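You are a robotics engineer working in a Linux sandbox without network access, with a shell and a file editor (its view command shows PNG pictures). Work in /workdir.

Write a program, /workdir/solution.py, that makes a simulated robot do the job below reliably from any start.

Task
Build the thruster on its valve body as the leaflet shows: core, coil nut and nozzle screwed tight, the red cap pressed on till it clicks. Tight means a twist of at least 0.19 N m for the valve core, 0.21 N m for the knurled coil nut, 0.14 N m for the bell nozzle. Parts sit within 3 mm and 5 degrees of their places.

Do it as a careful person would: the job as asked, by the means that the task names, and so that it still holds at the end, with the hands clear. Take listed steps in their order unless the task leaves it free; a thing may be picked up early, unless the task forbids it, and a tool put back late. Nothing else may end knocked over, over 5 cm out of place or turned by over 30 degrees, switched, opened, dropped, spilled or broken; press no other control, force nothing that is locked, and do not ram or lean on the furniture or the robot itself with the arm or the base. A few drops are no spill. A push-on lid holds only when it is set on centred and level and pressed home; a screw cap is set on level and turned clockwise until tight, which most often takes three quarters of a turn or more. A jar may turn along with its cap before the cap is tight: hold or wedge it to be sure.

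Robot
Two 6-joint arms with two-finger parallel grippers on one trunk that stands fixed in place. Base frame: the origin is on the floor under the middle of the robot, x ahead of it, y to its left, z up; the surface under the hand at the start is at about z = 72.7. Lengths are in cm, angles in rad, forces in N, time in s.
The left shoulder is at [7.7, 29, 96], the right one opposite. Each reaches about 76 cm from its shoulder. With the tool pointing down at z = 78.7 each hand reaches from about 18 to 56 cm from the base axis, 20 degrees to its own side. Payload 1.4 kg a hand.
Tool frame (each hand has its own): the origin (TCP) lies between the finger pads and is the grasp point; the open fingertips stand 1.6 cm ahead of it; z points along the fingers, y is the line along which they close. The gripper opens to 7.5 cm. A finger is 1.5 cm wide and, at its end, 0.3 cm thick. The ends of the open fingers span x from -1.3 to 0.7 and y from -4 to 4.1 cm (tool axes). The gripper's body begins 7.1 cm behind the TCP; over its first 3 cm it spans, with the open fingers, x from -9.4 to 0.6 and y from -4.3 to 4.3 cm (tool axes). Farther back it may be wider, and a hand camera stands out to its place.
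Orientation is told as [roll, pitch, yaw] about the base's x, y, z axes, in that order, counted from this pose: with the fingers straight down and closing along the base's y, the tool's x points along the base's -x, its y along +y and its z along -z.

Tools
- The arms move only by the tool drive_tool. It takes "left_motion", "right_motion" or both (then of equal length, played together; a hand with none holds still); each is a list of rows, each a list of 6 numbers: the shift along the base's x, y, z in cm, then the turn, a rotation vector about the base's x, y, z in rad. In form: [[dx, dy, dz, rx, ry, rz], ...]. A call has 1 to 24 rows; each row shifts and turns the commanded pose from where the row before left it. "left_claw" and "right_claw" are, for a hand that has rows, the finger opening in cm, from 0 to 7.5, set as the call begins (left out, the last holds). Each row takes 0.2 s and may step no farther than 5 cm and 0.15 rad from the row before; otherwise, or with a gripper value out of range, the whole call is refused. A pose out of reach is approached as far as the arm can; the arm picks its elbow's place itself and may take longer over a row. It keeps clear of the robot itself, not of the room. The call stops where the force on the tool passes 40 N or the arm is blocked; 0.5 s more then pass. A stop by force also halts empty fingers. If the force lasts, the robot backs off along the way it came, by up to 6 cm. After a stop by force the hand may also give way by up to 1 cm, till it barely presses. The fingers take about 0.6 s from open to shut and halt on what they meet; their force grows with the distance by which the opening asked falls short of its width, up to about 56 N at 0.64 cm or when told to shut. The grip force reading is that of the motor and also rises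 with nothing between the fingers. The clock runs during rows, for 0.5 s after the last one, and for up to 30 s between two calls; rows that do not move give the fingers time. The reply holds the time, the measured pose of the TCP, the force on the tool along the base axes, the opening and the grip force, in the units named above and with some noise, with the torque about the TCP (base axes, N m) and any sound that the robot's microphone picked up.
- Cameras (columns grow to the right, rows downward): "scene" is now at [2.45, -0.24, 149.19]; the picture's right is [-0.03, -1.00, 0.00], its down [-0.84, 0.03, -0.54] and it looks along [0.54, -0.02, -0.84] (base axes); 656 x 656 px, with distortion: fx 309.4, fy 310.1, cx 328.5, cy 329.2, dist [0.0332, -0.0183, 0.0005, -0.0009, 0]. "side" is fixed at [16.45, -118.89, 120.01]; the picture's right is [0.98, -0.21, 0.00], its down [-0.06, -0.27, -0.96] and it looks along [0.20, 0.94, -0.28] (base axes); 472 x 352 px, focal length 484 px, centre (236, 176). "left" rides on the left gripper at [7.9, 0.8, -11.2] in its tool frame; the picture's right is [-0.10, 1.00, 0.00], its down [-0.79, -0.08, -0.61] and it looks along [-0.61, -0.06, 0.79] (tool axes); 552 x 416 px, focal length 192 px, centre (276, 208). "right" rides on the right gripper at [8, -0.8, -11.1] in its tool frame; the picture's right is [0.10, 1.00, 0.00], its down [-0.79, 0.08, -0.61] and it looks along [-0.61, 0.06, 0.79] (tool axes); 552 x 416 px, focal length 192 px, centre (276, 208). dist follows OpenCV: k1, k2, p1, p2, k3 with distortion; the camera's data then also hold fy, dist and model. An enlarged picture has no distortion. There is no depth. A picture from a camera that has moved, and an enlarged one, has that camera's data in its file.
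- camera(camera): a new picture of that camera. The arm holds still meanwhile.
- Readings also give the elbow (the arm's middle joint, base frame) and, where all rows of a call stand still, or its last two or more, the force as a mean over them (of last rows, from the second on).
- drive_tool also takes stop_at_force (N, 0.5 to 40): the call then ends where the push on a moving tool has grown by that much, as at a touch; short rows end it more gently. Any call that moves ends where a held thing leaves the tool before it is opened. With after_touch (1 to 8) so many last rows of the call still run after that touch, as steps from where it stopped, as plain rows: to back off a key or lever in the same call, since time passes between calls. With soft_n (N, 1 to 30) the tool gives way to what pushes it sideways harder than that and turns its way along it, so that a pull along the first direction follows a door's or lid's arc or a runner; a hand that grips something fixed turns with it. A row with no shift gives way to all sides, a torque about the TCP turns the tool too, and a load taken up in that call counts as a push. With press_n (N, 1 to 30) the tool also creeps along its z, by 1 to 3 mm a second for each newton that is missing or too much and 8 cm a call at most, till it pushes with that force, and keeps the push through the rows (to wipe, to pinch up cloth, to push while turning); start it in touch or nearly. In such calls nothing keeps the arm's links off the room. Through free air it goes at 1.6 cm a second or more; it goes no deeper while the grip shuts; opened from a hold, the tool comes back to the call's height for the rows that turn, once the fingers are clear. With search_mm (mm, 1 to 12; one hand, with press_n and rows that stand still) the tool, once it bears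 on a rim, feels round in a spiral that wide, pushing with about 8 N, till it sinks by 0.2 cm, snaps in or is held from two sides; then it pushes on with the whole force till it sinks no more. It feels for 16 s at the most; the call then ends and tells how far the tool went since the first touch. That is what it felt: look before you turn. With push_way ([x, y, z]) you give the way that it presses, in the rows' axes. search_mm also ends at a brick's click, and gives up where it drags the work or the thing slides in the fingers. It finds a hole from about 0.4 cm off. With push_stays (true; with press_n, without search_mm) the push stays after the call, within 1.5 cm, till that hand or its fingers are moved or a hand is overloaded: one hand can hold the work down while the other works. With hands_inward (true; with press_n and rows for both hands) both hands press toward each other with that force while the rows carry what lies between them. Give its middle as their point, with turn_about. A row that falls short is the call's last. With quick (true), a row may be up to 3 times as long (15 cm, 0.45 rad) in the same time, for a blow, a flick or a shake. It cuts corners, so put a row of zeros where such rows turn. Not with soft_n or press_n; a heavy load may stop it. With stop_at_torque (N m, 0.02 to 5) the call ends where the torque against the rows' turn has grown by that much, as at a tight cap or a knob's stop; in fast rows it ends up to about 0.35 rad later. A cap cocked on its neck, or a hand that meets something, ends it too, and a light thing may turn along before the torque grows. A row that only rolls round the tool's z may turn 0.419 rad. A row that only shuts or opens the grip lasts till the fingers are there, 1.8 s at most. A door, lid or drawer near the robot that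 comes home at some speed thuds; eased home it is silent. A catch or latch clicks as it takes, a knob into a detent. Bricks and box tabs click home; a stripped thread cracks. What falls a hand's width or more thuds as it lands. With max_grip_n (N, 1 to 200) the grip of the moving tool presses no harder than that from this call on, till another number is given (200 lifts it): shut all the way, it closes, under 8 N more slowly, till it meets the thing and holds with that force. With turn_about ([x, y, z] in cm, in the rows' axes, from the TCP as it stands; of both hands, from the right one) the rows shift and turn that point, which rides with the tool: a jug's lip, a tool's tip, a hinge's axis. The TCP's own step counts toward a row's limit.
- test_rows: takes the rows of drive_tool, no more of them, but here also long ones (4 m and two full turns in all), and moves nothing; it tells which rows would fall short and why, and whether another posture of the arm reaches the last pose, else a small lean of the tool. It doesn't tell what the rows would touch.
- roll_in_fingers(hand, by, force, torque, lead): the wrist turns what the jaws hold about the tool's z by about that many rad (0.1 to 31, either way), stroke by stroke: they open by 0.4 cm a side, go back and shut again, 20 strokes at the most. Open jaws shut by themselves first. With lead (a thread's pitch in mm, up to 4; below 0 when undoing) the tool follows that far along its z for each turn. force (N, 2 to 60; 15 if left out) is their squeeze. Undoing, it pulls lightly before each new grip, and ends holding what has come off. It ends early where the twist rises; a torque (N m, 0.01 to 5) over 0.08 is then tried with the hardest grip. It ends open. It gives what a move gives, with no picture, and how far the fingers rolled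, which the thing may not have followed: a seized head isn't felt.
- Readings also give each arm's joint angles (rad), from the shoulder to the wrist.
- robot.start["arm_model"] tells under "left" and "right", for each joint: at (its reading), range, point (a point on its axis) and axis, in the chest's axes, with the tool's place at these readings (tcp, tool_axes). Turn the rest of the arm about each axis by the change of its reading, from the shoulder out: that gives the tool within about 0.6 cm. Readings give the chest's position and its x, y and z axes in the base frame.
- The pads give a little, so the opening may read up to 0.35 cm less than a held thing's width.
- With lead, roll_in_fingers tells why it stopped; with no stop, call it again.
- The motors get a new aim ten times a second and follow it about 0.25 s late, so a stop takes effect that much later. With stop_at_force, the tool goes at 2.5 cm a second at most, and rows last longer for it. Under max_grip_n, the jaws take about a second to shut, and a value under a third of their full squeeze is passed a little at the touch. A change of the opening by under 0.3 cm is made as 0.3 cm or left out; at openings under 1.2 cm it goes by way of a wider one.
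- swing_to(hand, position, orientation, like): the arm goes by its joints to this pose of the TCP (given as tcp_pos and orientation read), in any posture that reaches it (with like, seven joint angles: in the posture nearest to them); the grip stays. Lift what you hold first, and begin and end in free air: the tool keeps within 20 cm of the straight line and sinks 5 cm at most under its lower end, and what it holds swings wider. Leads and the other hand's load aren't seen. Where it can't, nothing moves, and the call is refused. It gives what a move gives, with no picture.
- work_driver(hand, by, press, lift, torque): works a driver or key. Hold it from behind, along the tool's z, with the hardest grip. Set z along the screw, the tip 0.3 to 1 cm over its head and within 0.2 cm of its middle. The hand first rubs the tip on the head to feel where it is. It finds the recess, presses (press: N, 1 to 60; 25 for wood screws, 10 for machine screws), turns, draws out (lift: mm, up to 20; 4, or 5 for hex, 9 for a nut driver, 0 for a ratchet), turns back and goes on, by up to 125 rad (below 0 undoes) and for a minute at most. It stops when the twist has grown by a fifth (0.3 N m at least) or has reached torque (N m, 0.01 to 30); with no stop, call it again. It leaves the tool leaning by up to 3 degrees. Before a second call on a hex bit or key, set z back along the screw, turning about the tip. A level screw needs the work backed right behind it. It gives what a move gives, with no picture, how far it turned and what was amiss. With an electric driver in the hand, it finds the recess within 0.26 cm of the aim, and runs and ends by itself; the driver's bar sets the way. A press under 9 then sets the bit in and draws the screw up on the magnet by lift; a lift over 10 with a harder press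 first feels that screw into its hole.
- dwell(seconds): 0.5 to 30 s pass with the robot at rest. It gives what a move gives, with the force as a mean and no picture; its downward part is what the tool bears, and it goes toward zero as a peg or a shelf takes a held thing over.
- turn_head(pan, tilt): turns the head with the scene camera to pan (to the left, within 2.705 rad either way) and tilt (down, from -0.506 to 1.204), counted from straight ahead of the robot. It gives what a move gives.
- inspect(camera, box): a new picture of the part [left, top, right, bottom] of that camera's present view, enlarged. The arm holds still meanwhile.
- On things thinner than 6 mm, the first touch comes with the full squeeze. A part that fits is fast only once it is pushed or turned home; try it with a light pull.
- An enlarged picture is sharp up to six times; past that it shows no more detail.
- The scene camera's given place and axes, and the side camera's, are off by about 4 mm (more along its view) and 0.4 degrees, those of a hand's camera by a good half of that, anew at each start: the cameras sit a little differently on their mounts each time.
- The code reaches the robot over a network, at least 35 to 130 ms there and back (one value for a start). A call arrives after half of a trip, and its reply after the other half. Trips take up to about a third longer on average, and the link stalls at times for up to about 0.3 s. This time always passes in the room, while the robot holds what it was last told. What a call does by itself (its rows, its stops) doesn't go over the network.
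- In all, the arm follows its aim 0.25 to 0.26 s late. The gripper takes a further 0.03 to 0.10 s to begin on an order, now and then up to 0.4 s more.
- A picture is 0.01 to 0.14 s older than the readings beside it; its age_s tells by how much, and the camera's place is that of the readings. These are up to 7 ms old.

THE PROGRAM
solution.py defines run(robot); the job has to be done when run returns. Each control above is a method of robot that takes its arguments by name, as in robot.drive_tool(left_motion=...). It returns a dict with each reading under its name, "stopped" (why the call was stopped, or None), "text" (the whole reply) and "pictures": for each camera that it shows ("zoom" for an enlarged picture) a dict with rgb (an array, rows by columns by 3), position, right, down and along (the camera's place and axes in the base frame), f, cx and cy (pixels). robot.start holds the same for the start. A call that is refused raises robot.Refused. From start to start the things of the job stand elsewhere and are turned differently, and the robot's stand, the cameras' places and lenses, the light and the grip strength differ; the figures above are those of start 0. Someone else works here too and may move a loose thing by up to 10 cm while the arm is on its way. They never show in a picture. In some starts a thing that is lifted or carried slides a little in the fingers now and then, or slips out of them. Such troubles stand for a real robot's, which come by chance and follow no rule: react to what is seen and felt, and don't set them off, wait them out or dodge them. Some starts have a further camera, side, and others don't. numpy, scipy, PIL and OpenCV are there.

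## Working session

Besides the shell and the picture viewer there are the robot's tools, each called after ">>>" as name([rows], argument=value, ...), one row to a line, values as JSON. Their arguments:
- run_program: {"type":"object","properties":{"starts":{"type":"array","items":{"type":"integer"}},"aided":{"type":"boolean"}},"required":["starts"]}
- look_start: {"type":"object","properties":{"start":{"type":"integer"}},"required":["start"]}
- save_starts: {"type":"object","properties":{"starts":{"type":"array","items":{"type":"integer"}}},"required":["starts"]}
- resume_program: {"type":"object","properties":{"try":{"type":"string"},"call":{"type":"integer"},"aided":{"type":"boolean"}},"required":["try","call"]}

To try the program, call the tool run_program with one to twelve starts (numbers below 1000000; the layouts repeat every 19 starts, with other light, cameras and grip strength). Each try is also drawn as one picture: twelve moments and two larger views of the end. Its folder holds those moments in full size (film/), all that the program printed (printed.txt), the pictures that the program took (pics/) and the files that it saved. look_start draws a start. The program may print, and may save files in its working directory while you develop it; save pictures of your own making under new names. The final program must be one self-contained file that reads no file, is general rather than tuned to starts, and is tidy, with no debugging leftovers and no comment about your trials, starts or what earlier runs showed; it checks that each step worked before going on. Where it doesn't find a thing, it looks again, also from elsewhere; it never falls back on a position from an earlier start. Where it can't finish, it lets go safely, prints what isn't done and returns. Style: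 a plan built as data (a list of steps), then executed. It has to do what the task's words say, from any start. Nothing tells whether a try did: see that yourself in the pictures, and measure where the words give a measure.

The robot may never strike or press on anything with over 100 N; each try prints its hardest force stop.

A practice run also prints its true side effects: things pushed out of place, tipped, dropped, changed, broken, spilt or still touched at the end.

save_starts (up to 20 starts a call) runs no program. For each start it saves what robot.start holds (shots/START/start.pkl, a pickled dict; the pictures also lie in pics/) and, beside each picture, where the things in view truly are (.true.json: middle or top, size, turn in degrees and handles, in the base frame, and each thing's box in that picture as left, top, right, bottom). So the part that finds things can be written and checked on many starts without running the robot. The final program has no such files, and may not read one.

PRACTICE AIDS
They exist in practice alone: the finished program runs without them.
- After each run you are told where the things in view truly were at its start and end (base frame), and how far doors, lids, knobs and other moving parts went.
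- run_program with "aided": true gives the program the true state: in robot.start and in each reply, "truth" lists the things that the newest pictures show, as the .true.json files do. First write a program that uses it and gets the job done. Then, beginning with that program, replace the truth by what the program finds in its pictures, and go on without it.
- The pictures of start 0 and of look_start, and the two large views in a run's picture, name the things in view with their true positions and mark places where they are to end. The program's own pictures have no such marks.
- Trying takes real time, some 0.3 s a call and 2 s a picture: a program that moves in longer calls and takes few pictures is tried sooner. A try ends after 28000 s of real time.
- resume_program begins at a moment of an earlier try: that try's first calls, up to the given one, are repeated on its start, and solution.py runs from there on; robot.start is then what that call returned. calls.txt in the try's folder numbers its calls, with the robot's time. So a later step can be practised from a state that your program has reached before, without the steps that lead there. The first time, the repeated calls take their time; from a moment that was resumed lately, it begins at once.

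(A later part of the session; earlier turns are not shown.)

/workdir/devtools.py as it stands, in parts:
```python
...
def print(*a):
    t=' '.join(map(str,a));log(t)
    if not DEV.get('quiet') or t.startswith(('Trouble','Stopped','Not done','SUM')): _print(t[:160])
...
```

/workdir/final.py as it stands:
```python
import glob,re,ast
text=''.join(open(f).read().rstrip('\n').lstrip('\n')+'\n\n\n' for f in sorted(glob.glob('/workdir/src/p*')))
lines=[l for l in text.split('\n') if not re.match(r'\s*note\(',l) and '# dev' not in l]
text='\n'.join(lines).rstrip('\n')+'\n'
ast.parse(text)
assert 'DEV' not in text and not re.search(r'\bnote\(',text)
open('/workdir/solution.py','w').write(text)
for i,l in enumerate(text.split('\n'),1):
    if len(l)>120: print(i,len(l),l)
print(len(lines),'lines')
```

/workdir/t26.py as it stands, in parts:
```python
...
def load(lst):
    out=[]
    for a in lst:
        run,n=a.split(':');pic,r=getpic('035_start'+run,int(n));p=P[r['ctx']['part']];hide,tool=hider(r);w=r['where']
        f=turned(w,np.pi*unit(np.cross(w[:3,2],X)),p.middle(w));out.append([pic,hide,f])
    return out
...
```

>>> run_program(starts=[212,213,214,215,216,217,218,219,220,221,222,223])

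```text
start 212: the program ran to its end; ended at 1058 s after 575 calls; force stops 1, the hardest at 40 N; side effects: none; picture: runs/047_start212/film.png
truly, at the start (base frame, cm): sintered gas filter middle [56.0, 38.9, 74.0], turned 116.0 degrees; solenoid coil middle [42.7, 29.6, 74.1], turned -87.0 degrees; coil shield middle [52.2, -15.5, 73.6], turned -148.0 degrees; valve core middle [31.9, -25.5, 74.8], turned -91.0 degrees; knurled coil nut middle [47.0, 3.4, 73.4], turned 123.0 degrees; bell nozzle middle [51.5, -4.7, 74.3], turned 95.0 degrees; nozzle dust cap middle [52.8, 26.0, 73.5], turned 124.0 degrees; mirror segment middle [44.0, -52.0, 73.5], turned -96.0 degrees; mirror segment middle [44.0, -61.0, 73.5], turned -70.0 degrees; mirror segment middle [52.5, -52.0, 73.5], turned -76.0 degrees; mirror segment middle [52.5, -61.0, 73.5], turned -87.0 degrees
truly, at the end (base frame, cm): sintered gas filter middle [57.0, 8.9, 77.4], turned 86.0 degrees; solenoid coil middle [57.0, 9.0, 80.8], turned -169.0 degrees; coil shield middle [57.0, 8.9, 81.6], turned -98.0 degrees; valve core middle [57.0, 9.0, 80.7], turned -102.0 degrees; knurled coil nut middle [57.0, 9.0, 83.2], turned 126.0 degrees; bell nozzle middle [57.0, 9.0, 86.9], turned -58.0 degrees; nozzle dust cap middle [57.0, 9.0, 89.4], turned 75.0 degrees; mirror segment middle [44.0, -52.0, 73.5], turned -96.0 degrees; mirror segment middle [44.0, -61.0, 73.5], turned -70.0 degrees; mirror segment middle [52.5, -52.0, 73.5], turned -76.0 degrees; mirror segment middle [52.5, -61.0, 73.5], turned -87.0 degrees
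Done: set the filter into the valve body
Done: screw the valve core tight
Done: slide the coil onto the core
Done: set the shield over the coil
Done: screw the coil nut tight
Done: screw the bell nozzle tight
Done: press the red cap on till it clicks

start 213: the program ran to its end; ended at 1035 s after 580 calls; force stops 0; side effects: none; picture: runs/047_start213/film.png
truly, at the start (base frame, cm): sintered gas filter middle [46.9, 14.4, 74.0], turned -141.0 degrees; solenoid coil middle [53.8, 21.5, 74.1], turned -162.0 degrees; coil shield middle [44.7, -19.9, 73.6], turned 133.0 degrees; valve core middle [39.8, 3.1, 74.8], turned 69.0 degrees; knurled coil nut middle [58.0, -28.4, 73.4], turned -170.0 degrees; bell nozzle middle [52.4, 46.6, 74.3], turned -141.0 degrees; nozzle dust cap middle [54.1, 31.4, 73.5], turned 48.0 degrees
truly, at the end (base frame, cm): sintered gas filter middle [57.0, 9.0, 77.4], turned -99.0 degrees; solenoid coil middle [57.0, 8.9, 80.8], turned -174.0 degrees; coil shield middle [57.0, 8.9, 81.6], turned -81.0 degrees; valve core middle [57.0, 9.0, 80.7], turned -153.0 degrees; knurled coil nut middle [57.0, 9.0, 83.2], turned -113.0 degrees; bell nozzle middle [57.0, 9.0, 86.9], turned 115.0 degrees; nozzle dust cap middle [57.0, 9.0, 89.4], turned 50.0 degrees; mirror segment middle [44.0, -52.0, 73.5], turned -96.0 degrees; mirror segment middle [44.0, -61.0, 73.5], turned -70.0 degrees; mirror segment middle [52.5, -52.0, 73.5], turned -76.0 degrees; mirror segment middle [52.5, -61.0, 73.5], turned -87.0 degrees
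Done: set the filter into the valve body
Done: screw the valve core tight
Done: slide the coil onto the core
Done: set the shield over the coil
Done: screw the coil nut tight
Done: screw the bell nozzle tight
Done: press the red cap on till it clicks

start 214: the program ran to its end; ended at 1119 s after 590 calls; force stops 0; side effects: none; picture: runs/047_start214/film.png
truly, at the start (base frame, cm): sintered gas filter middle [25.1, 12.6, 74.0], turned -83.0 degrees; solenoid coil middle [54.4, 24.8, 74.1], turned 119.0 degrees; coil shield middle [54.2, -30.0, 73.6], turned 93.0 degrees; valve core middle [40.9, -18.4, 74.8], turned 116.0 degrees; knurled coil nut middle [30.2, 0.1, 73.4], turned -103.0 degrees; bell nozzle middle [48.3, -7.2, 74.3], turned 123.0 degrees; nozzle dust cap middle [42.9, 45.5, 73.5], turned 14.0 degrees; mirror segment middle [39.0, -57.0, 73.5], turned -96.0 degrees; mirror segment middle [47.5, -57.0, 73.5], turned -76.0 degrees; mirror segment middle [39.0, -66.0, 73.5], turned -70.0 degrees; mirror segment middle [47.5, -66.0, 73.5], turned -87.0 degrees
truly, at the end (base frame, cm): sintered gas filter middle [52.0, 4.0, 77.4], turned 165.0 degrees; solenoid coil middle [52.0, 4.0, 80.8], turned 56.0 degrees; coil shield middle [52.0, 4.0, 81.6], turned 113.0 degrees; valve core middle [52.0, 4.0, 80.7], turned -128.0 degrees; knurled coil nut middle [52.0, 4.0, 83.2], turned -11.0 degrees; bell nozzle middle [52.0, 4.0, 86.9], turned -153.0 degrees; nozzle dust cap middle [52.0, 4.0, 89.4], turned -99.0 degrees; mirror segment middle [39.0, -57.0, 73.5], turned -96.0 degrees; mirror segment middle [39.0, -66.0, 73.5], turned -70.0 degrees; mirror segment middle [47.5, -57.0, 73.5], turned -76.0 degrees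; mirror segment middle [47.5, -66.0, 73.5], turned -87.0 degrees
Done: set the filter into the valve body
Done: screw the valve core tight
Done: slide the coil onto the core
Done: set the shield over the coil
Done: screw the coil nut tight
Done: screw the bell nozzle tight
Done: press the red cap on till it clicks

start 215: the program ran to its end; ended at 1022 s after 577 calls; force stops 0; side effects: none; picture: runs/047_start215/film.png
truly, at the start (base frame, cm): sintered gas filter middle [31.6, 24.3, 74.0], turned -96.0 degrees; solenoid coil middle [47.3, 5.9, 74.1], turned 91.0 degrees; coil shield middle [31.5, -14.1, 73.6], turned 53.0 degrees; valve core middle [23.4, -24.6, 74.8], turned 164.0 degrees; knurled coil nut middle [43.0, -15.5, 73.4], turned -129.0 degrees; bell nozzle middle [24.4, 10.8, 74.3], turned 178.0 degrees; nozzle dust cap middle [42.2, 23.0, 73.5], turned 97.0 degrees; top tool chest drawer middle [49.4, 90.0, 85.7], slid to 0.0 (shut 0.0, open 37.5)
truly, at the end (base frame, cm): sintered gas filter middle [47.0, -6.0, 77.4], turned -54.0 degrees; solenoid coil middle [47.0, -6.0, 80.8], turned 55.0 degrees; coil shield middle [47.0, -6.0, 81.6], turned 113.0 degrees; valve core middle [47.0, -6.0, 80.7], turned -162.0 degrees; knurled coil nut middle [47.0, -6.0, 83.2], turned -159.0 degrees; bell nozzle middle [47.0, -6.0, 86.9], turned 149.0 degrees; nozzle dust cap middle [47.0, -6.0, 89.4], turned 128.0 degrees; mirror segment middle [34.0, -67.0, 73.5], turned -96.0 degrees; mirror segment middle [42.5, -67.0, 73.5], turned -76.0 degrees; mirror segment middle [34.0, -76.0, 73.5], turned -70.0 degrees; mirror segment middle [42.5, -76.0, 73.5], turned -87.0 degrees
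truly, parts that move: top tool chest drawer slides from 0 (shut) to 375 (open) mm: 0 at the start, 0 to 0 on the way, 0 at the end
Done: set the filter into the valve body
Done: screw the valve core tight
Done: slide the coil onto the core
Done: set the shield over the coil
Done: screw the coil nut tight
Done: screw the bell nozzle tight
Done: press the red cap on till it clicks

start 216: the program ran to its end; ended at 1009 s after 559 calls; force stops 0; side effects: none; picture: runs/047_start216/film.png
truly, at the start (base frame, cm): sintered gas filter middle [39.5, 24.7, 74.0], turned -126.0 degrees; solenoid coil middle [29.1, 38.8, 74.1], turned 141.0 degrees; coil shield middle [40.3, -6.0, 73.6], turned -38.0 degrees; valve core middle [34.1, 12.1, 74.8], turned -31.0 degrees; knurled coil nut middle [61.9, -13.1, 73.4], turned 171.0 degrees; bell nozzle middle [47.4, -5.5, 74.3], turned 156.0 degrees; nozzle dust cap middle [46.9, 16.5, 73.5], turned -30.0 degrees; leaflet middle [69.2, 20.2, 86.0], turned -92.0 degrees
truly, at the end (base frame, cm): sintered gas filter middle [52.0, 4.0, 77.4], turned -87.0 degrees; solenoid coil middle [52.0, 4.0, 80.8], turned 16.0 degrees; coil shield middle [52.0, 4.0, 81.6], turned 43.0 degrees; valve core middle [52.0, 4.0, 80.7], turned -169.0 degrees; knurled coil nut middle [52.0, 4.0, 83.2], turned -162.0 degrees; bell nozzle middle [52.0, 4.0, 86.9], turned -154.0 degrees; nozzle dust cap middle [52.0, 4.0, 89.4], turned -86.0 degrees; mirror segment middle [39.0, -57.0, 73.5], turned -96.0 degrees; mirror segment middle [39.0, -66.0, 73.5], turned -70.0 degrees; mirror segment middle [47.5, -57.0, 73.5], turned -76.0 degrees; mirror segment middle [47.5, -66.0, 73.5], turned -87.0 degrees
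Done: set the filter into the valve body
Done: screw the valve core tight
Done: slide the coil onto the core
Done: set the shield over the coil
Done: screw the coil nut tight
Done: screw the bell nozzle tight
Done: press the red cap on till it clicks

start 217: the program ran to its end; ended at 1024 s after 573 calls; force stops 0; side effects: none; picture: runs/047_start217/film.png
truly, at the start (base frame, cm): sintered gas filter middle [43.5, 21.0, 74.0], turned -60.0 degrees; solenoid coil middle [42.4, 51.5, 74.1], turned -19.0 degrees; coil shield middle [45.4, -13.8, 73.6], turned 121.0 degrees; valve core middle [49.1, -0.2, 74.8], turned 77.0 degrees; knurled coil nut middle [38.2, -30.6, 73.4], turned -72.0 degrees; bell nozzle middle [41.7, 29.8, 74.3], turned 43.0 degrees; nozzle dust cap middle [41.1, 11.9, 73.5], turned -99.0 degrees; leaflet middle [67.4, 33.7, 86.0], turned -76.0 degrees
truly, at the end (base frame, cm): sintered gas filter middle [52.0, 9.0, 77.4], turned -155.0 degrees; solenoid coil middle [52.0, 9.0, 80.8], turned -41.0 degrees; coil shield middle [52.0, 9.0, 81.6], turned 158.0 degrees; valve core middle [52.0, 9.0, 80.7], turned -76.0 degrees; knurled coil nut middle [52.0, 9.0, 83.2], turned -94.0 degrees; bell nozzle middle [52.0, 9.0, 86.9], turned -104.0 degrees; nozzle dust cap middle [52.0, 9.0, 89.4], turned -44.0 degrees; mirror segment middle [39.0, -52.0, 73.5], turned -96.0 degrees; mirror segment middle [39.0, -61.0, 73.5], turned -70.0 degrees; mirror segment middle [47.5, -52.0, 73.5], turned -76.0 degrees; mirror segment middle [47.5, -61.0, 73.5], turned -87.0 degrees
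Done: set the filter into the valve body
Done: screw the valve core tight
Done: slide the coil onto the core
Done: set the shield over the coil
Done: screw the coil nut tight
Done: screw the bell nozzle tight
Done: press the red cap on till it clicks

start 218: the program ran to its end; ended at 1101 s after 593 calls; force stops 0; side effects: none; picture: runs/047_start218/film.png
truly, at the start (base frame, cm): sintered gas filter middle [61.9, 28.5, 74.0], turned -3.0 degrees; solenoid coil middle [30.8, 42.5, 74.1], turned 67.0 degrees; coil shield middle [46.1, 0.1, 73.6], turned -116.0 degrees; valve core middle [58.6, -15.6, 74.8], turned 161.0 degrees; knurled coil nut middle [46.2, -16.2, 73.4], turned -105.0 degrees; bell nozzle middle [34.7, 33.0, 74.3], turned 78.0 degrees; nozzle dust cap middle [52.3, 22.7, 73.5], turned -173.0 degrees; mirror segment middle [44.0, -52.0, 73.5], turned -96.0 degrees; mirror segment middle [44.0, -61.0, 73.5], turned -70.0 degrees; mirror segment middle [52.5, -52.0, 73.5], turned -76.0 degrees; mirror segment middle [52.5, -61.0, 73.5], turned -87.0 degrees
truly, at the end (base frame, cm): sintered gas filter middle [57.0, 9.0, 77.4], turned -22.0 degrees; solenoid coil middle [57.0, 9.0, 80.8], turned -46.0 degrees; coil shield middle [57.0, 9.0, 81.6], turned -71.0 degrees; valve core middle [57.0, 9.0, 80.7], turned -129.0 degrees; knurled coil nut middle [57.0, 9.0, 83.2], turned -67.0 degrees; bell nozzle middle [57.0, 9.0, 86.9], turned -145.0 degrees; nozzle dust cap middle [57.0, 9.0, 89.4], turned -153.0 degrees; mirror segment middle [44.0, -52.0, 73.5], turned -96.0 degrees; mirror segment middle [44.0, -61.0, 73.5], turned -70.0 degrees; mirror segment middle [52.5, -52.0, 73.5], turned -76.0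 degrees; mirror segment middle [52.5, -61.0, 73.5], turned -87.0 degrees
Done: set the filter into the valve body
Done: screw the valve core tight
Done: slide the coil onto the core
Done: set the shield over the coil
Done: screw the coil nut tight
Done: screw the bell nozzle tight
Done: press the red cap on till it clicks

start 219: the program ran to its end; ended at 1059 s after 571 calls; force stops 0; side effects: none; picture: runs/047_start219/film.png
truly, at the start (base frame, cm): sintered gas filter middle [38.0, 4.0, 74.0], turned 154.0 degrees; solenoid coil middle [36.7, 36.3, 74.1], turned -178.0 degrees; coil shield middle [25.9, -3.9, 73.6], turned 89.0 degrees; valve core middle [42.4, 14.5, 74.8], turned -156.0 degrees; knurled coil nut middle [53.7, -1.8, 73.4], turned 13.0 degrees; bell nozzle middle [51.5, 25.1, 74.3], turned 48.0 degrees; nozzle dust cap middle [44.1, 33.3, 73.5], turned 92.0 degrees; leaflet middle [68.0, 25.4, 86.0], turned -85.0 degrees
truly, at the end (base frame, cm): sintered gas filter middle [52.0, 9.0, 77.4], turned 136.0 degrees; solenoid coil middle [51.9, 9.0, 80.8], turned 81.0 degrees; coil shield middle [52.0, 9.0, 81.6], turned 160.0 degrees; valve core middle [52.0, 9.0, 80.7], turned -100.0 degrees; knurled coil nut middle [52.0, 9.0, 83.2], turned 17.0 degrees; bell nozzle middle [52.0, 9.0, 86.9], turned -145.0 degrees; nozzle dust cap middle [52.0, 9.0, 89.4], turned 11.0 degrees; mirror segment middle [39.0, -52.0, 73.5], turned -96.0 degrees; mirror segment middle [39.0, -61.0, 73.5], turned -70.0 degrees; mirror segment middle [47.5, -52.0, 73.5], turned -76.0 degrees; mirror segment middle [47.5, -61.0, 73.5], turned -87.0 degrees
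Done: set the filter into the valve body
Done: screw the valve core tight
Done: slide the coil onto the core
Done: set the shield over the coil
Done: screw the coil nut tight
Done: screw the bell nozzle tight
Done: press the red cap on till it clicks

start 220: the program ran to its end; ended at 1121 s after 601 calls; force stops 0; side effects: none; picture: runs/047_start220/film.png
truly, at the start (base frame, cm): sintered gas filter middle [54.0, -8.1, 74.0], turned 78.0 degrees; solenoid coil middle [39.7, 18.9, 74.1], turned -36.0 degrees; coil shield middle [50.0, -35.2, 73.6], turned -91.0 degrees; valve core middle [43.1, -15.1, 74.8], turned 177.0 degrees; knurled coil nut middle [43.2, 9.1, 73.4], turned -16.0 degrees; bell nozzle middle [41.6, 40.7, 74.3], turned 78.0 degrees; nozzle dust cap middle [50.8, 19.6, 73.5], turned -4.0 degrees; mirror segment middle [39.0, -57.0, 73.5], turned -96.0 degrees; leaflet middle [71.5, 12.8, 86.0], turned -95.0 degrees
truly, at the end (base frame, cm): sintered gas filter middle [52.0, 3.9, 77.4], turned 110.0 degrees; solenoid coil middle [52.0, 3.9, 80.8], turned 40.0 degrees; coil shield middle [52.0, 4.0, 81.6], turned -36.0 degrees; valve core middle [52.0, 4.0, 80.7], turned -120.0 degrees; knurled coil nut middle [52.0, 4.0, 83.2], turned -51.0 degrees; bell nozzle middle [52.0, 4.0, 86.9], turned 151.0 degrees; nozzle dust cap middle [52.0, 4.0, 89.4], turned 18.0 degrees; mirror segment middle [39.0, -57.0, 73.5], turned -96.0 degrees; mirror segment middle [39.0, -66.0, 73.5], turned -70.0 degrees; mirror segment middle [47.5, -57.0, 73.5], turned -76.0 degrees; mirror segment middle [47.5, -66.0, 73.5], turned -87.0 degrees
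Done: set the filter into the valve body
Done: screw the valve core tight
Done: slide the coil onto the core
Done: set the shield over the coil
Done: screw the coil nut tight
Done: screw the bell nozzle tight
Done: press the red cap on till it clicks

start 221: the program ran to its end; ended at 1037 s after 565 calls; force stops 0; side effects: none; picture: runs/047_start221/film.png
truly, at the start (base frame, cm): sintered gas filter middle [43.4, -13.8, 74.0], turned -35.0 degrees; solenoid coil middle [53.5, 40.3, 74.1], turned -49.0 degrees; coil shield middle [45.0, -2.6, 73.6], turned 51.0 degrees; valve core middle [55.6, -7.3, 74.8], turned 171.0 degrees; knurled coil nut middle [51.8, -29.8, 73.4], turned -34.0 degrees; bell nozzle middle [37.9, 48.1, 74.3], turned 126.0 degrees; nozzle dust cap middle [34.5, 24.9, 73.5], turned 135.0 degrees; mirror segment middle [44.0, -52.0, 73.5], turned -96.0 degrees; mirror segment middle [52.5, -52.0, 73.5], turned -76.0 degrees
truly, at the end (base frame, cm): sintered gas filter middle [57.0, 9.0, 77.4], turned -3.0 degrees; solenoid coil middle [57.0, 9.0, 80.8], turned -110.0 degrees; coil shield middle [57.0, 9.0, 81.6], turned 120.0 degrees; valve core middle [57.0, 9.0, 80.7], turned -178.0 degrees; knurled coil nut middle [57.0, 9.0, 83.2], turned -42.0 degrees; bell nozzle middle [57.0, 9.0, 86.9], turned -101.0 degrees; nozzle dust cap middle [57.0, 9.0, 89.4], turned -163.0 degrees; mirror segment middle [44.0, -52.0, 73.5], turned -96.0 degrees; mirror segment middle [44.0, -61.0, 73.5], turned -70.0 degrees; mirror segment middle [52.5, -52.0, 73.5], turned -76.0 degrees; mirror segment middle [52.5, -61.0, 73.5], turned -87.0 degrees
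Done: set the filter into the valve body
Done: screw the valve core tight
Done: slide the coil onto the core
Done: set the shield over the coil
Done: screw the coil nut tight
Done: screw the bell nozzle tight
Done: press the red cap on till it clicks

start 222: the program ran to its end; ended at 1074 s after 582 calls; force stops 0; side effects: none; picture: runs/047_start222/film.png
truly, at the start (base frame, cm): sintered gas filter middle [52.1, -11.7, 74.0], turned 147.0 degrees; solenoid coil middle [46.2, 15.2, 74.1], turned 133.0 degrees; coil shield middle [34.5, 8.3, 73.6], turned -98.0 degrees; valve core middle [64.5, -13.8, 74.8], turned 36.0 degrees; knurled coil nut middle [45.4, -18.4, 73.4], turned 69.0 degrees; bell nozzle middle [40.2, -2.1, 74.3], turned 148.0 degrees; nozzle dust cap middle [45.4, 25.5, 73.5], turned 62.0 degrees; mirror segment middle [39.0, -62.0, 73.5], turned -96.0 degrees; mirror segment middle [47.5, -62.0, 73.5], turned -76.0 degrees; mirror segment middle [39.0, -71.0, 73.5], turned -70.0 degrees; mirror segment middle [47.5, -71.0, 73.5], turned -87.0 degrees
truly, at the end (base frame, cm): sintered gas filter middle [52.0, -1.0, 77.4], turned 145.0 degrees; solenoid coil middle [52.0, -1.1, 80.8], turned 102.0 degrees; coil shield middle [52.0, -1.0, 81.6], turned -110.0 degrees; valve core middle [52.0, -1.0, 80.7], turned 153.0 degrees; knurled coil nut middle [52.0, -1.0, 83.2], turned 137.0 degrees; bell nozzle middle [52.0, -1.0, 86.9], turned -125.0 degrees; nozzle dust cap middle [52.0, -1.0, 89.4], turned 87.0 degrees; mirror segment middle [39.0, -62.0, 73.5], turned -96.0 degrees; mirror segment middle [39.0, -71.0, 73.5], turned -70.0 degrees; mirror segment middle [47.5, -62.0, 73.5], turned -76.0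 degrees; mirror segment middle [47.5, -71.0, 73.5], turned -87.0 degrees
Done: set the filter into the valve body
Done: screw the valve core tight
Done: slide the coil onto the core
Done: set the shield over the coil
Done: screw the coil nut tight
Done: screw the bell nozzle tight
Done: press the red cap on till it clicks

start 223: the program ran to its end; ended at 1280 s after 668 calls; force stops 0; side effects: none; picture: runs/047_start223/film.png
truly, at the start (base frame, cm): sintered gas filter middle [52.5, -7.5, 74.0], turned -120.0 degrees; solenoid coil middle [40.5, 15.5, 74.1], turned -128.0 degrees; coil shield middle [38.5, -27.0, 73.6], turned -155.0 degrees; valve core middle [33.0, 3.8, 74.8], turned 99.0 degrees; knurled coil nut middle [23.5, 13.2, 73.4], turned 87.0 degrees; bell nozzle middle [40.5, -10.0, 74.3], turned -119.0 degrees; nozzle dust cap middle [35.1, 25.2, 73.5], turned 174.0 degrees; leaflet middle [61.9, 19.6, 86.0], turned -83.0 degrees
truly, at the end (base frame, cm): sintered gas filter middle [47.0, 4.0, 77.4], turned -141.0 degrees; solenoid coil middle [47.0, 4.0, 80.8], turned -75.0 degrees; coil shield middle [47.0, 4.0, 81.6], turned -63.0 degrees; valve core middle [47.0, 4.0, 80.7], turned -15.0 degrees; knurled coil nut middle [47.0, 4.0, 83.2], turned -29.0 degrees; bell nozzle middle [47.0, 4.0, 86.9], turned -98.0 degrees; nozzle dust cap middle [47.0, 4.0, 89.4], turned -135.0 degrees; mirror segment middle [34.0, -57.0, 73.5], turned -96.0 degrees; mirror segment middle [34.0, -66.0, 73.5], turned -70.0 degrees; mirror segment middle [42.5, -57.0, 73.5], turned -76.0 degrees; mirror segment middle [42.5, -66.0, 73.5], turned -87.0 degrees
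Trouble: the filter is not in the hand
Done: set the filter into the valve body
Trouble: the arm was stopped on its way: stopped in row 13 (right hand): the held thing left the tool; the commanded pose is now the measured one
Trouble: the valve core is no longer where it was
Done: screw the valve core tight
Done: slide the coil onto the core
Trouble: the shield is not in the hand
Done: set the shield over the coil
Done: screw the coil nut tight
Done: screw the bell nozzle tight
Done: press the red cap on till it clicks
```

```bash
cd /workdir; grep -v "drive_tool$\|inspect$" runs/047_start212/calls.txt | head; cat runs/047_start212/printed.txt; ls runs/047_start212/film; tail -32 runs/047_start212/calls.txt | tr '\n' ';'; echo; tail -32 runs/047_start213/calls.txt | tr '\n' ';'
```

```text
Done: set the filter into the valve body
Done: screw the valve core tight
Done: slide the coil onto the core
Done: set the shield over the coil
Done: screw the coil nut tight
Done: screw the bell nozzle tight
Done: press the red cap on till it clicks
00_0s.png
01_50s.png
02_90s.png
03_116s.png
04_167s.png
05_246s.png
06_344s.png
07_482s.png
08_667s.png
09_780s.png
10_912s.png
11_1058s.png
544 1016.2 s drive_tool;545 1016.4 s inspect;546 1016.6 s inspect;547 1020.7 s drive_tool;548 1020.8 s inspect;549 1022.6 s drive_tool;550 1023.6 s drive_tool;551 1024.7 s drive_tool;552 1025.8 s drive_tool;553 1027.2 s drive_tool;554 1028.7 s drive_tool;555 1028.8 s inspect;556 1033.5 s drive_tool;557 1033.6 s inspect;558 1034.0 s inspect;559 1035.5 s drive_tool;560 1036.6 s drive_tool;561 1036.7 s inspect;562 1038.0 s drive_tool;563 1039.0 s drive_tool;564 1043.8 s drive_tool;565 1044.8 s drive_tool;566 1045.6 s drive_tool;567 1045.8 s inspect;568 1046.2 s inspect;569 1047.7 s drive_tool;570 1048.9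 s drive_tool;571 1050.3 s drive_tool;572 1051.7 s drive_tool;573 1053.3 s drive_tool;574 1053.4 s inspect;575 1058.3 s drive_tool;
549 993.4 s inspect;550 998.5 s drive_tool;551 998.6 s inspect;552 998.7 s inspect;553 1004.3 s drive_tool;554 1004.4 s inspect;555 1006.3 s drive_tool;556 1007.3 s drive_tool;557 1008.8 s drive_tool;558 1010.2 s drive_tool;559 1010.3 s inspect;560 1014.6 s drive_tool;561 1014.7 s inspect;562 1015.0 s inspect;563 1016.3 s drive_tool;564 1017.2 s drive_tool;565 1018.2 s drive_tool;566 1018.3 s inspect;567 1019.5 s drive_tool;568 1020.5 s drive_tool;569 1021.5 s drive_tool;570 1022.4 s drive_tool;571 1023.4 s drive_tool;572 1024.3 s drive_tool;573 1024.4 s inspect;574 1024.8 s inspect;575 1026.2 s drive_tool;576 1027.6 s drive_tool;577 1028.8 s drive_tool;578 1030.2 s drive_tool;579 1030.3 s inspect;580 1035.3 s drive_tool;
```

View /workdir/runs/047_start212/film.png

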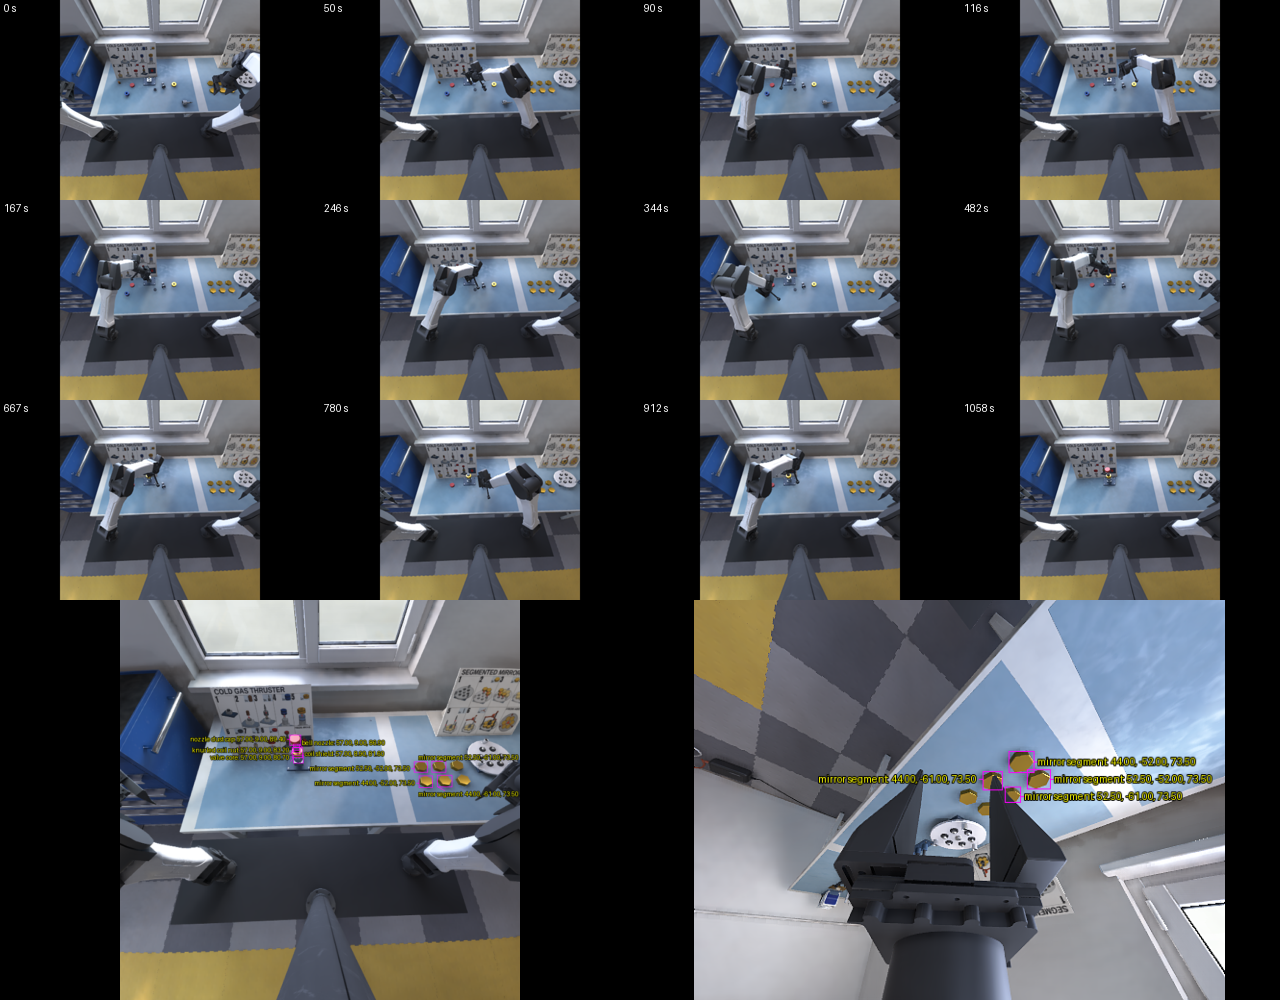

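```bash
cd /workdir; grep -H "STOP" runs/0{31,33,34,41,43,44,45}*/log.txt | grep -v "left the tool" | cut -c1-220; python - <<'EOF'
import pickle,glob,numpy as np
res=[]
for f in sorted(glob.glob('runs/04[13]*/drives.pkl')+glob.glob('runs/034*/drives.pkl')):
    L=[]
    with open(f,'rb') as o:
        while True:
            try: L.append(pickle.load(o))
            except EOFError: break
    best=[]
    for n,k,r,_ in L:
        side='left' if 'left_motion' in k else 'right'
        F=np.array(r[side+'_ft_force']);best.append((np.linalg.norm(F),n,side,F.round(0),np.round(r[side+'_tcp_pos'],0),round(r[side+'_joint angles'][3],2)))
    best.sort(key=lambda x:-x[0])
    b=best[0];print(f[5:-11],int(f[14:-11])%19,'%.0f'%b[0],*b[1:],'| next %.0f %.0f'%(best[1][0],best[5][0]))
EOF
```

```text
runs/044_start10/log.txt:   STOP 83 stopped in row 2 (left hand): the force on the tool passed its limit at 40 N (the readings are from after the stop); the commanded pose is now the measured one
034_start39 1 13 560 right [-1.  0. 13.] [52. -5. 91.] 1.5 | next 11 6
034_start40 2 15 600 left [-2.  1. 15.] [46.  3. 91.] 1.78 | next 12 6
034_start43 5 11 634 left [ 1. -2. 11.] [51.  4. 91.] 1.07 | next 10 9
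034_start44 6 17 584 left [-4.  3. 16.] [47. -5. 90.] 1.29 | next 11 7
034_start45 7 13 591 left [-2.  1. 13.] [52.  4. 91.] 1.28 | next 10 6
034_start46 8 13 579 left [-1. -2. 12.] [52.  9. 91.] 1.44 | next 11 8
034_start47 9 17 597 left [-1.  0. 16.] [57.  9. 90.] 1.3 | next 11 7
034_start57 0 12 570 left [ 3. -3. 12.] [56. -6. 90.] 0.92 | next 9 7
041_start100 5 11 580 left [-2.  1. 10.] [51.  4. 92.] 1.56 | next 8 6
041_start101 6 14 576 left [-4.  3. 13.] [47. -5. 90.] 1.32 | next 8 6
041_start102 7 16 624 left [-2.  1. 16.] [52.  4. 91.] 1.44 | next 11 6
041_start103 8 5 22 right [-4. -2.  0.] [50.  4. 82.] 0.99 | next 4 4
041_start104 9 14 613 left [-3.  1. 13.] [57.  9. 91.] 1.26 | next 10 6
041_start105 10 11 630 left [-0.  2. 11.] [51.  9. 91.] 1.61 | next 9 8
041_start106 11 14 592 left [-1.  1. 14.] [51.  4. 91.] 1.47 | next 11 8
041_start107 12 11 599 left [-2.  2. 11.] [56.  9. 90.] 1.37 | next 11 7
041_start108 13 16 582 left [-4.  2. 15.] [52.  0. 89.] 1.32 | next 12 7
041_start109 14 14 560 left [-3.  4. 13.] [46.  4. 91.] 1.73 | next 9 7
041_start110 15 14 720 left [-3.  2. 13.] [57.  9. 91.] 1.32 | next 11 9
041_start111 16 14 612 right [-3. -2. 14.] [52. -6. 91.] 1.54 | next 9 7
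043_start112 17 13 585 left [-2.  1. 13.] [51.  4. 91.] 1.56 | next 9 6
043_start113 18 12 679 right [-2.  0. 12.] [52. -1. 91.] 1.38 | next 10 8
043_start114 0 17 597 left [-4.  3. 16.] [56. -6. 90.] 1.11 | next 11 7
043_start115 1 16 565 right [-3. -2. 16.] [51. -6. 91.] 1.61 | next 12 6
043_start116 2 16 590 left [-4.  2. 16.] [46.  4. 91.] 1.76 | next 10 7
043_start117 3 14 580 left [-3.  2. 14.] [57.  9. 90.] 1.3 | next 9 6
043_start118 4 16 625 left [-3.  2. 16.] [57. 10. 89.] 1.32 | next 11 8
043_start119 5 5 9 left [-4.  2. -1.] [49.  8. 84.] 0.93 | next 5 3
043_start120 6 12 619 left [-4.  1. 11.] [47. -5. 90.] 1.29 | next 8 6
043_start121 7 12 601 left [-2.  2. 12.] [52.  4. 91.] 1.42 | next 9 6
043_start127 13 18 606 left [-5.  4. 16.] [52.  0. 89.] 1.32 | next 10 6
043_start128 14 14 589 left [-1.  2. 14.] [46.  4. 91.] 1.76 | next 9 6
```

```bash
cd /workdir; python - <<'EOF'
import pickle,numpy as np
np.set_printoptions(suppress=True,precision=2,linewidth=200)
L=[]
with open('runs/044_start10/drives.pkl','rb') as o:
    while True:
        try: L.append(pickle.load(o))
        except EOFError: break
for n,k,r,_ in L:
    if 81<=n<=86:
        side='left' if 'left_motion' in k else 'right';m=np.array(k[side+'_motion'])
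        print(n,side,len(m),k[side+'_claw'],'t',r['time_s'],'pos',r[side+'_tcp_pos'],'ori',r[side+'_orientation'],'F',r[side+'_ft_force'],'q',r[side+'_joint angles'],'gap',r[side+'_finger_gap'])
        if n==83: print(m)
EOF
grep -n -B6 -A6 "STOP 83" runs/044_start10/log.txt | cut -c1-200; awk '{printf "%s:%.1f%s ", $1, $2-p, ($4=="inspect"?"i":""); p=$2}' runs/047_start212/calls.txt | cut -c1-1500
```

```text
81 left 23 0.0 t 242.8 pos [32.46, -7.09, 79.8] ori [-0.011, -0.892, -0.909] F [1.1, 0.2, 0.7] q [0.958, 0.518, 0.0, 2.248, -0.517, 1.599, 0.031] gap 0.0
82 left 5 0.0 t 244.4 pos [31.89, -7.27, 75.85] ori [-0.016, -0.875, -0.932] F [-0.1, 1.3, 1.7] q [0.965, 0.654, 0.0, 2.244, -0.632, 1.581, 0.023] gap 0.0
83 left 2 0.0 t 245.5 pos [31.98, -7.11, 74.82] ori [-0.007, -0.871, -0.929] F [0.4, 0.9, 0.4] q [0.965, 0.689, 0.0, 2.243, -0.66, 1.592, 0.024] gap 0.0
[[ 0.52  0.67 -1.01  0.01 -0.    0.05]
 [ 0.66  0.3  -0.38 -0.   -0.    0.02]]
84 left 2 0.0 t 246.5 pos [32.27, -7.38, 74.75] ori [-0.009, -0.894, -0.927] F [0.2, 0.0, 0.6] q [0.963, 0.703, 0.0, 2.243, -0.698, 1.592, 0.023] gap 0.0
85 left 7 0.0 t 248.4 pos [37.37, -4.31, 74.71] ori [-0.014, -0.89, -0.927] F [-2.0, 2.6, 1.7] q [0.798, 0.721, 0.0, 2.197, -0.661, 1.456, -0.082] gap 0.0
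86 left 5 0.0 t 250.0 pos [37.34, -4.21, 79.67] ori [-0.014, -0.885, -0.929] F [0.5, 0.4, -1.7] q [0.796, 0.545, 0.0, 2.199, -0.482, 1.454, -0.084] gap 0.0
43-73@184 grasp shield left 0.81  False
44-75@200 hover 0.52 [-0.20 -0.30 0.24] 0.69 <22>
45-trouble the shield lies the other way round
46-80@207 SEEN shield [35.3 -5.9 73.6] t180 0.80 T [36.0, -6.1, 73.6] y-134.0 t180
47-80@207 survey [0.73 0.73 0.80 0.82 0.89 0.49 0.59]
48-80@207 shove left -5.14 [5.20 3.00 0.00] [0.49 -0.59 -0.64] [35.35 -5.92 73.65]
49:   STOP 83 stopped in row 2 (left hand): the force on the tool passed its limit at 40 N (the readings are from after the stop); the commanded pose is now the measured one
50-  83@246 down [-0.34 0.39 0.01]
51-  84@246 at part [0.12 -0.05 0.06]
52-85@248 shoved [-0.26 0.02 -0.15] [-2.00 2.60 1.70]
53-trouble neither hand could get at the shield
54-89@255 SEEN shield [39.9 -3.2 73.6] t0 0.72 T [40.5, -3.3, 73.6] y-133.0 t180
55-89@255 survey [0.73 0.73 0.72 0.83 0.89 0.49 0.59]
1:2.9 2:0.1i 3:2.9 4:0.1i 5:0.2i 6:1.7i 7:0.3i 8:0.2i 9:9.2 10:0.1i 11:0.3i 12:3.6 13:0.1i 14:0.1i 15:4.4 16:0.2i 17:0.2i 18:3.7 19:0.1i 20:0.2i 21:5.6 22:4.9 23:0.1i 24:0.2i 25:4.6 26:0.1i 27:0.2i 28:3.7 29:0.1i 30:0.4i 31:3.8 32:0.2i 33:0.2i 34:6.2 35:0.1i 36:0.3i 37:4.2 38:0.1i 39:1.9 40:1.1 41:1.1 42:1.0 43:2.2 44:1.4 45:0.2i 46:3.7 47:0.1i 48:0.4i 49:1.1 50:1.0 51:1.0 52:0.1i 53:1.2 54:1.0 55:1.1 56:1.0 57:1.0 58:1.1 59:0.1i 60:0.4i 61:0.9 62:1.6 63:0.1i 64:4.9 65:0.1i 66:0.2i 67:3.7 68:0.1i 69:2.4 70:1.0 71:1.1 72:1.0 73:1.0 74:1.3 75:1.5 76:0.1i 77:5.9 78:2.6 79:0.2i 80:0.5i 81:1.1 82:1.1 83:1.0 84:0.1i 85:1.2 86:1.0 87:1.0 88:1.0 89:1.1 90:0.1i 91:0.6i 92:2.0 93:1.3 94:2.1 95:5.4 96:4.4 97:0.2i 98:2.8 99:1.5 100:1.0 101:1.1 102:1.0 103:0.8 104:3.6 105:0.2i 106:4.6 107:0.2i 108:1.7 109:4.7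 110:0.8 111:5.2 112:0.1i 113:1.8 114:4.6 115:1.4 116:5.2 117:0.1i 118:1.9 119:4.6 120:1.3 121:5.3 122:0.1i 123:1.9 124:4.6 125:1.5 126:5.2 127:0.1i 128:1.8 129:4.7 130:1.3 131:5.2 132:0.2i 133:1.8 134:2.0 135:2.0 136:2.1 137:2.0 138:2.1 139:2.0 140:1.3 141:5.3 142:0.1i 143:1.8 144:2.0 145:2.1 146:2.0 147:2.2 148:2.1 149:2.0 150:0.9 151:5.2 152:0.1i 153:1.9 154:2.0 155:2.1 156:2.0 157:2.0 158:2.1 159:2.1 160:1.3 161:5.3 162:0.1i 163:1.8 164:2.0 165:2.1 166:2.0 167:2.1 168:2.0 169:2.0 170:1.4 171:5.2 172:0.1i 173:1.9 174:2.0 175:2.0 176:2.0 177:2.1 178:1.0 179:4.5 180:0.1i 181:1.9 182:2.0 183:1.4 184:2.2 185:0.1i 186:4.9 187:0.1i 188:0.2i 189:3.9 190:0.1i 191:1.9 192:1.0 193:1.0 194:1.
```

```bash
cd /workdir; cmp solution.py final_v1.py && echo same
cat > solution.py <<'EOF'
def run(robot):
    s = robot.start
    print(s.get("time_s"), s.get("stopped"), s.get("left_tcp_pos"), s.get("right_tcp_pos"))
EOF
awk '$1>=186 {printf "%s:%.1f%s ", $1, $2-p, ($4=="inspect"?"i":"")} {p=$2}' runs/047_start212/calls.txt | cut -c1-4000
```

```text
same
186:4.9 187:0.1i 188:0.2i 189:3.9 190:0.1i 191:1.9 192:1.0 193:1.0 194:1.1 195:1.6 196:1.4 197:0.1i 198:4.8 199:0.1i 200:0.4i 201:1.2 202:1.0 203:1.1 204:0.1i 205:1.2 206:1.1 207:1.0 208:1.0 209:1.1 210:1.0 211:1.0 212:1.0 213:1.1 214:1.0 215:1.0 216:0.9 217:0.1i 218:0.3i 219:1.0 220:2.1 221:0.1i 222:4.8 223:0.1i 224:0.3i 225:5.9 226:1.2 227:0.1i 228:1.9 229:1.0 230:1.0 231:1.1 232:1.0 233:1.3 234:1.5 235:0.1i 236:3.8 237:0.1i 238:0.5i 239:1.2 240:1.0 241:1.0 242:0.2i 243:1.2 244:1.0 245:1.0 246:1.1 247:1.0 248:1.0 249:1.1 250:1.0 251:1.1 252:1.0 253:0.8 254:0.1i 255:0.5i 256:1.0 257:2.0 258:0.2i 259:4.9 260:0.1i 261:0.2i 262:5.3 263:0.1i 264:1.7 265:1.1 266:1.0 267:1.0 268:1.5 269:1.4 270:0.1i 271:3.8 272:0.2i 273:0.4i 274:1.2 275:1.1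 276:1.0 277:0.1i 278:1.3 279:1.0 280:1.0 281:1.1 282:0.8 283:0.1i 284:0.4i 285:4.5 286:0.8 287:5.5 288:1.0 289:0.1i 290:1.9 291:4.6 292:1.3 293:5.5 294:0.8 295:0.1i 296:1.9 297:4.6 298:1.3 299:5.5 300:0.8 301:0.1i 302:5.0 303:0.1i 304:1.9 305:4.6 306:1.3 307:5.5 308:0.1i 309:1.8 310:4.7 311:1.3 312:5.5 313:0.1i 314:4.7 315:0.2i 316:1.8 317:4.6 318:1.3 319:5.5 320:0.1i 321:1.3 322:4.6 323:1.4 324:5.4 325:0.1i 326:1.9 327:4.6 328:1.3 329:5.5 330:0.8 331:0.1i 332:1.9 333:4.7 334:1.3 335:5.5 336:0.1i 337:1.8 338:4.7 339:1.3 340:5.5 341:0.1i 342:1.3 343:4.6 344:1.3 345:5.6 346:0.1i 347:1.8 348:4.7 349:1.3 350:5.5 351:0.1i 352:1.8 353:4.7 354:1.4 355:5.6 356:0.1i 357:1.9 358:4.6 359:1.4 360:5.5 361:0.1i 362:1.3 363:4.7 364:0.8 365:5.4 366:0.8 367:0.1i 368:4.8 369:0.1i 370:1.8 371:4.7 372:1.3 373:5.5 374:0.1i 375:1.8 376:2.1 377:2.0 378:2.0 379:2.1 380:2.0 381:2.0 382:0.9 383:5.4 384:0.1i 385:1.8 386:2.1 387:2.0 388:2.2 389:2.0 390:2.1 391:2.0 392:1.3 393:5.6 394:0.1i 395:4.7 396:0.2i 397:1.8 398:2.0 399:2.0 400:2.1 401:2.0 402:2.1 403:2.0 404:0.8 405:5.4 406:0.2i 407:4.7 408:0.1i 409:1.9 410:2.0 411:2.0 412:1.4 413:3.2 414:0.1i 415:1.3 416:2.0 417:1.4 418:1.6 419:0.1i 420:4.9 421:0.1i 422:0.3i 423:6.6 424:0.1i 425:2.1 426:1.0 427:1.1 428:1.0 429:1.5 430:1.4 431:0.2i 432:3.5 433:1.4 434:2.3 435:0.9 436:1.6 437:5.6 438:1.0 439:0.2i 440:0.2i 441:6.0 442:1.5 443:1.2 444:0.1i 445:2.4 446:1.1 447:1.0 448:1.1 449:1.3 450:1.7 451:0.1i 452:6.0 453:2.3 454:0.1i 455:0.5i 456:1.3 457:1.1 458:1.0 459:0.1i 460:1.3 461:1.0 462:1.2 463:0.1i 464:0.5i 465:4.9 466:1.3 467:5.5 468:1.6 469:0.1i 470:1.9 471:4.9 472:1.0 473:5.5 474:0.8 475:0.1i 476:1.9 477:4.9 478:1.3 479:5.4 480:0.8 481:0.2i 482:1.8 483:4.9 484:1.4 485:5.6 486:1.1 487:0.1i 488:1.9 489:4.8 490:1.3 491:5.5 492:0.8 493:0.2i 494:1.9 495:4.8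 496:1.3 497:5.5 498:0.8 499:0.1i 500:1.9 501:4.8 502:1.4 503:5.4 504:0.8 505:0.1i 506:1.9 507:2.1 508:2.1 509:2.0 510:2.0 511:2.1 512:2.0 513:1.4 514:5.4 515:1.0 516:0.1i 517:1.8 518:2.1 519:2.0 520:2.1 521:2.0 522:2.0 523:2.1 524:1.3 525:5.5 526:0.8 527:0.1i 528:2.0 529:2.0 530:2.1 531:2.0 532:2.0 533:2.1 534:2.0 535:0.9 536:5.4 537:0.8 538:0.2i 539:1.7 540:2.3 541:1.0 542:1.5 543:0.1i 544:5.3 545:0.2i 546:0.2i 547:4.1 548:0.1i 549:1.8 550:1.0 551:1.1 552:1.1 553:1.4 554:1.5 555:0.1i 556:4.7 557:0.1i 558:0.4i 559:1.5 560:1.1 561:0.1i 562:1.3 563:1.0 564:4.8 565:1.0 566:0.8 567:0.2i 568:0.4i 569:1.5 570:1.2 571:1.4 572:1.4 573:1.6 574:0.1i 575:4.9 
```

>>> resume_program(try="047_start212", call=110, aided=true)

```text
start 212: the program ran to its end; ended at 168 s after 0 calls; force stops 0; side effects: none; picture: runs/048_start212/film.png
truly, at the start (base frame, cm): sintered gas filter middle [56.0, 38.9, 74.0], turned 116.0 degrees; solenoid coil middle [42.7, 29.6, 74.1], turned -87.0 degrees; coil shield middle [52.2, -15.5, 73.6], turned -148.0 degrees; valve core middle [31.9, -25.5, 74.8], turned -91.0 degrees; knurled coil nut middle [47.0, 3.4, 73.4], turned 123.0 degrees; bell nozzle middle [51.5, -4.7, 74.3], turned 95.0 degrees; nozzle dust cap middle [52.8, 26.0, 73.5], turned 124.0 degrees; mirror segment middle [44.0, -52.0, 73.5], turned -96.0 degrees; mirror segment middle [44.0, -61.0, 73.5], turned -70.0 degrees; mirror segment middle [52.5, -52.0, 73.5], turned -76.0 degrees; mirror segment middle [52.5, -61.0, 73.5], turned -87.0 degrees
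truly, at the end (base frame, cm): sintered gas filter middle [57.0, 8.9, 77.4], turned 86.0 degrees; solenoid coil middle [42.7, 29.6, 74.1], turned -87.0 degrees; coil shield middle [52.2, -15.5, 73.6], turned -148.0 degrees; valve core middle [57.0, 9.0, 81.1], turned 131.0 degrees; knurled coil nut middle [47.0, 3.4, 73.4], turned 123.0 degrees; bell nozzle middle [51.5, -4.7, 74.3], turned 95.0 degrees; nozzle dust cap middle [52.8, 26.0, 73.5], turned 124.0 degrees; leaflet middle [71.8, 22.2, 86.0], turned -88.0 degrees; mirror segment middle [44.0, -52.0, 73.5], turned -96.0 degrees; mirror segment middle [44.0, -61.0, 73.5], turned -70.0 degrees; mirror segment middle [52.5, -52.0, 73.5], turned -76.0 degrees; mirror segment middle [52.5, -61.0, 73.5], turned -87.0 degrees
167.7 None [56.28, 10.22, 78.63] [21.01, -49.91, 100.38]
```

>>> resume_program(try="047_start212", call=570, aided=true)

```text
start 212: the program ran to its end; ended at 1046 s after 0 calls; force stops 0; side effects: th cap is still touched; picture: runs/049_start212/film.png
truly, at the start (base frame, cm): sintered gas filter middle [56.0, 38.9, 74.0], turned 116.0 degrees; solenoid coil middle [42.7, 29.6, 74.1], turned -87.0 degrees; coil shield middle [52.2, -15.5, 73.6], turned -148.0 degrees; valve core middle [31.9, -25.5, 74.8], turned -91.0 degrees; knurled coil nut middle [47.0, 3.4, 73.4], turned 123.0 degrees; bell nozzle middle [51.5, -4.7, 74.3], turned 95.0 degrees; nozzle dust cap middle [52.8, 26.0, 73.5], turned 124.0 degrees; mirror segment middle [44.0, -52.0, 73.5], turned -96.0 degrees; mirror segment middle [44.0, -61.0, 73.5], turned -70.0 degrees; mirror segment middle [52.5, -52.0, 73.5], turned -76.0 degrees; mirror segment middle [52.5, -61.0,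 73.5], turned -87.0 degrees
truly, at the end (base frame, cm): solenoid coil middle [57.0, 9.0, 80.8], turned -169.0 degrees; coil shield middle [57.0, 8.9, 81.6], turned -98.0 degrees; valve core middle [57.0, 9.0, 80.7], turned -102.0 degrees; knurled coil nut middle [57.0, 9.0, 83.2], turned 126.0 degrees; bell nozzle middle [65.5, -21.3, 74.3], turned -146.0 degrees; nozzle dust cap middle [55.5, 9.2, 85.5], turned 77.0 degrees; leaflet middle [71.8, 22.2, 86.0], turned -88.0 degrees; mirror segment middle [44.0, -52.0, 73.5], turned -96.0 degrees; mirror segment middle [44.0, -61.0, 73.5], turned -70.0 degrees; mirror segment middle [52.5, -52.0, 73.5], turned -76.0 degrees; mirror segment middle [52.5, -61.0, 73.5], turned -87.0 degrees
1046.2 None [54.69, 9.89, 86.92] [18.16, -52.16, 96.38]
```

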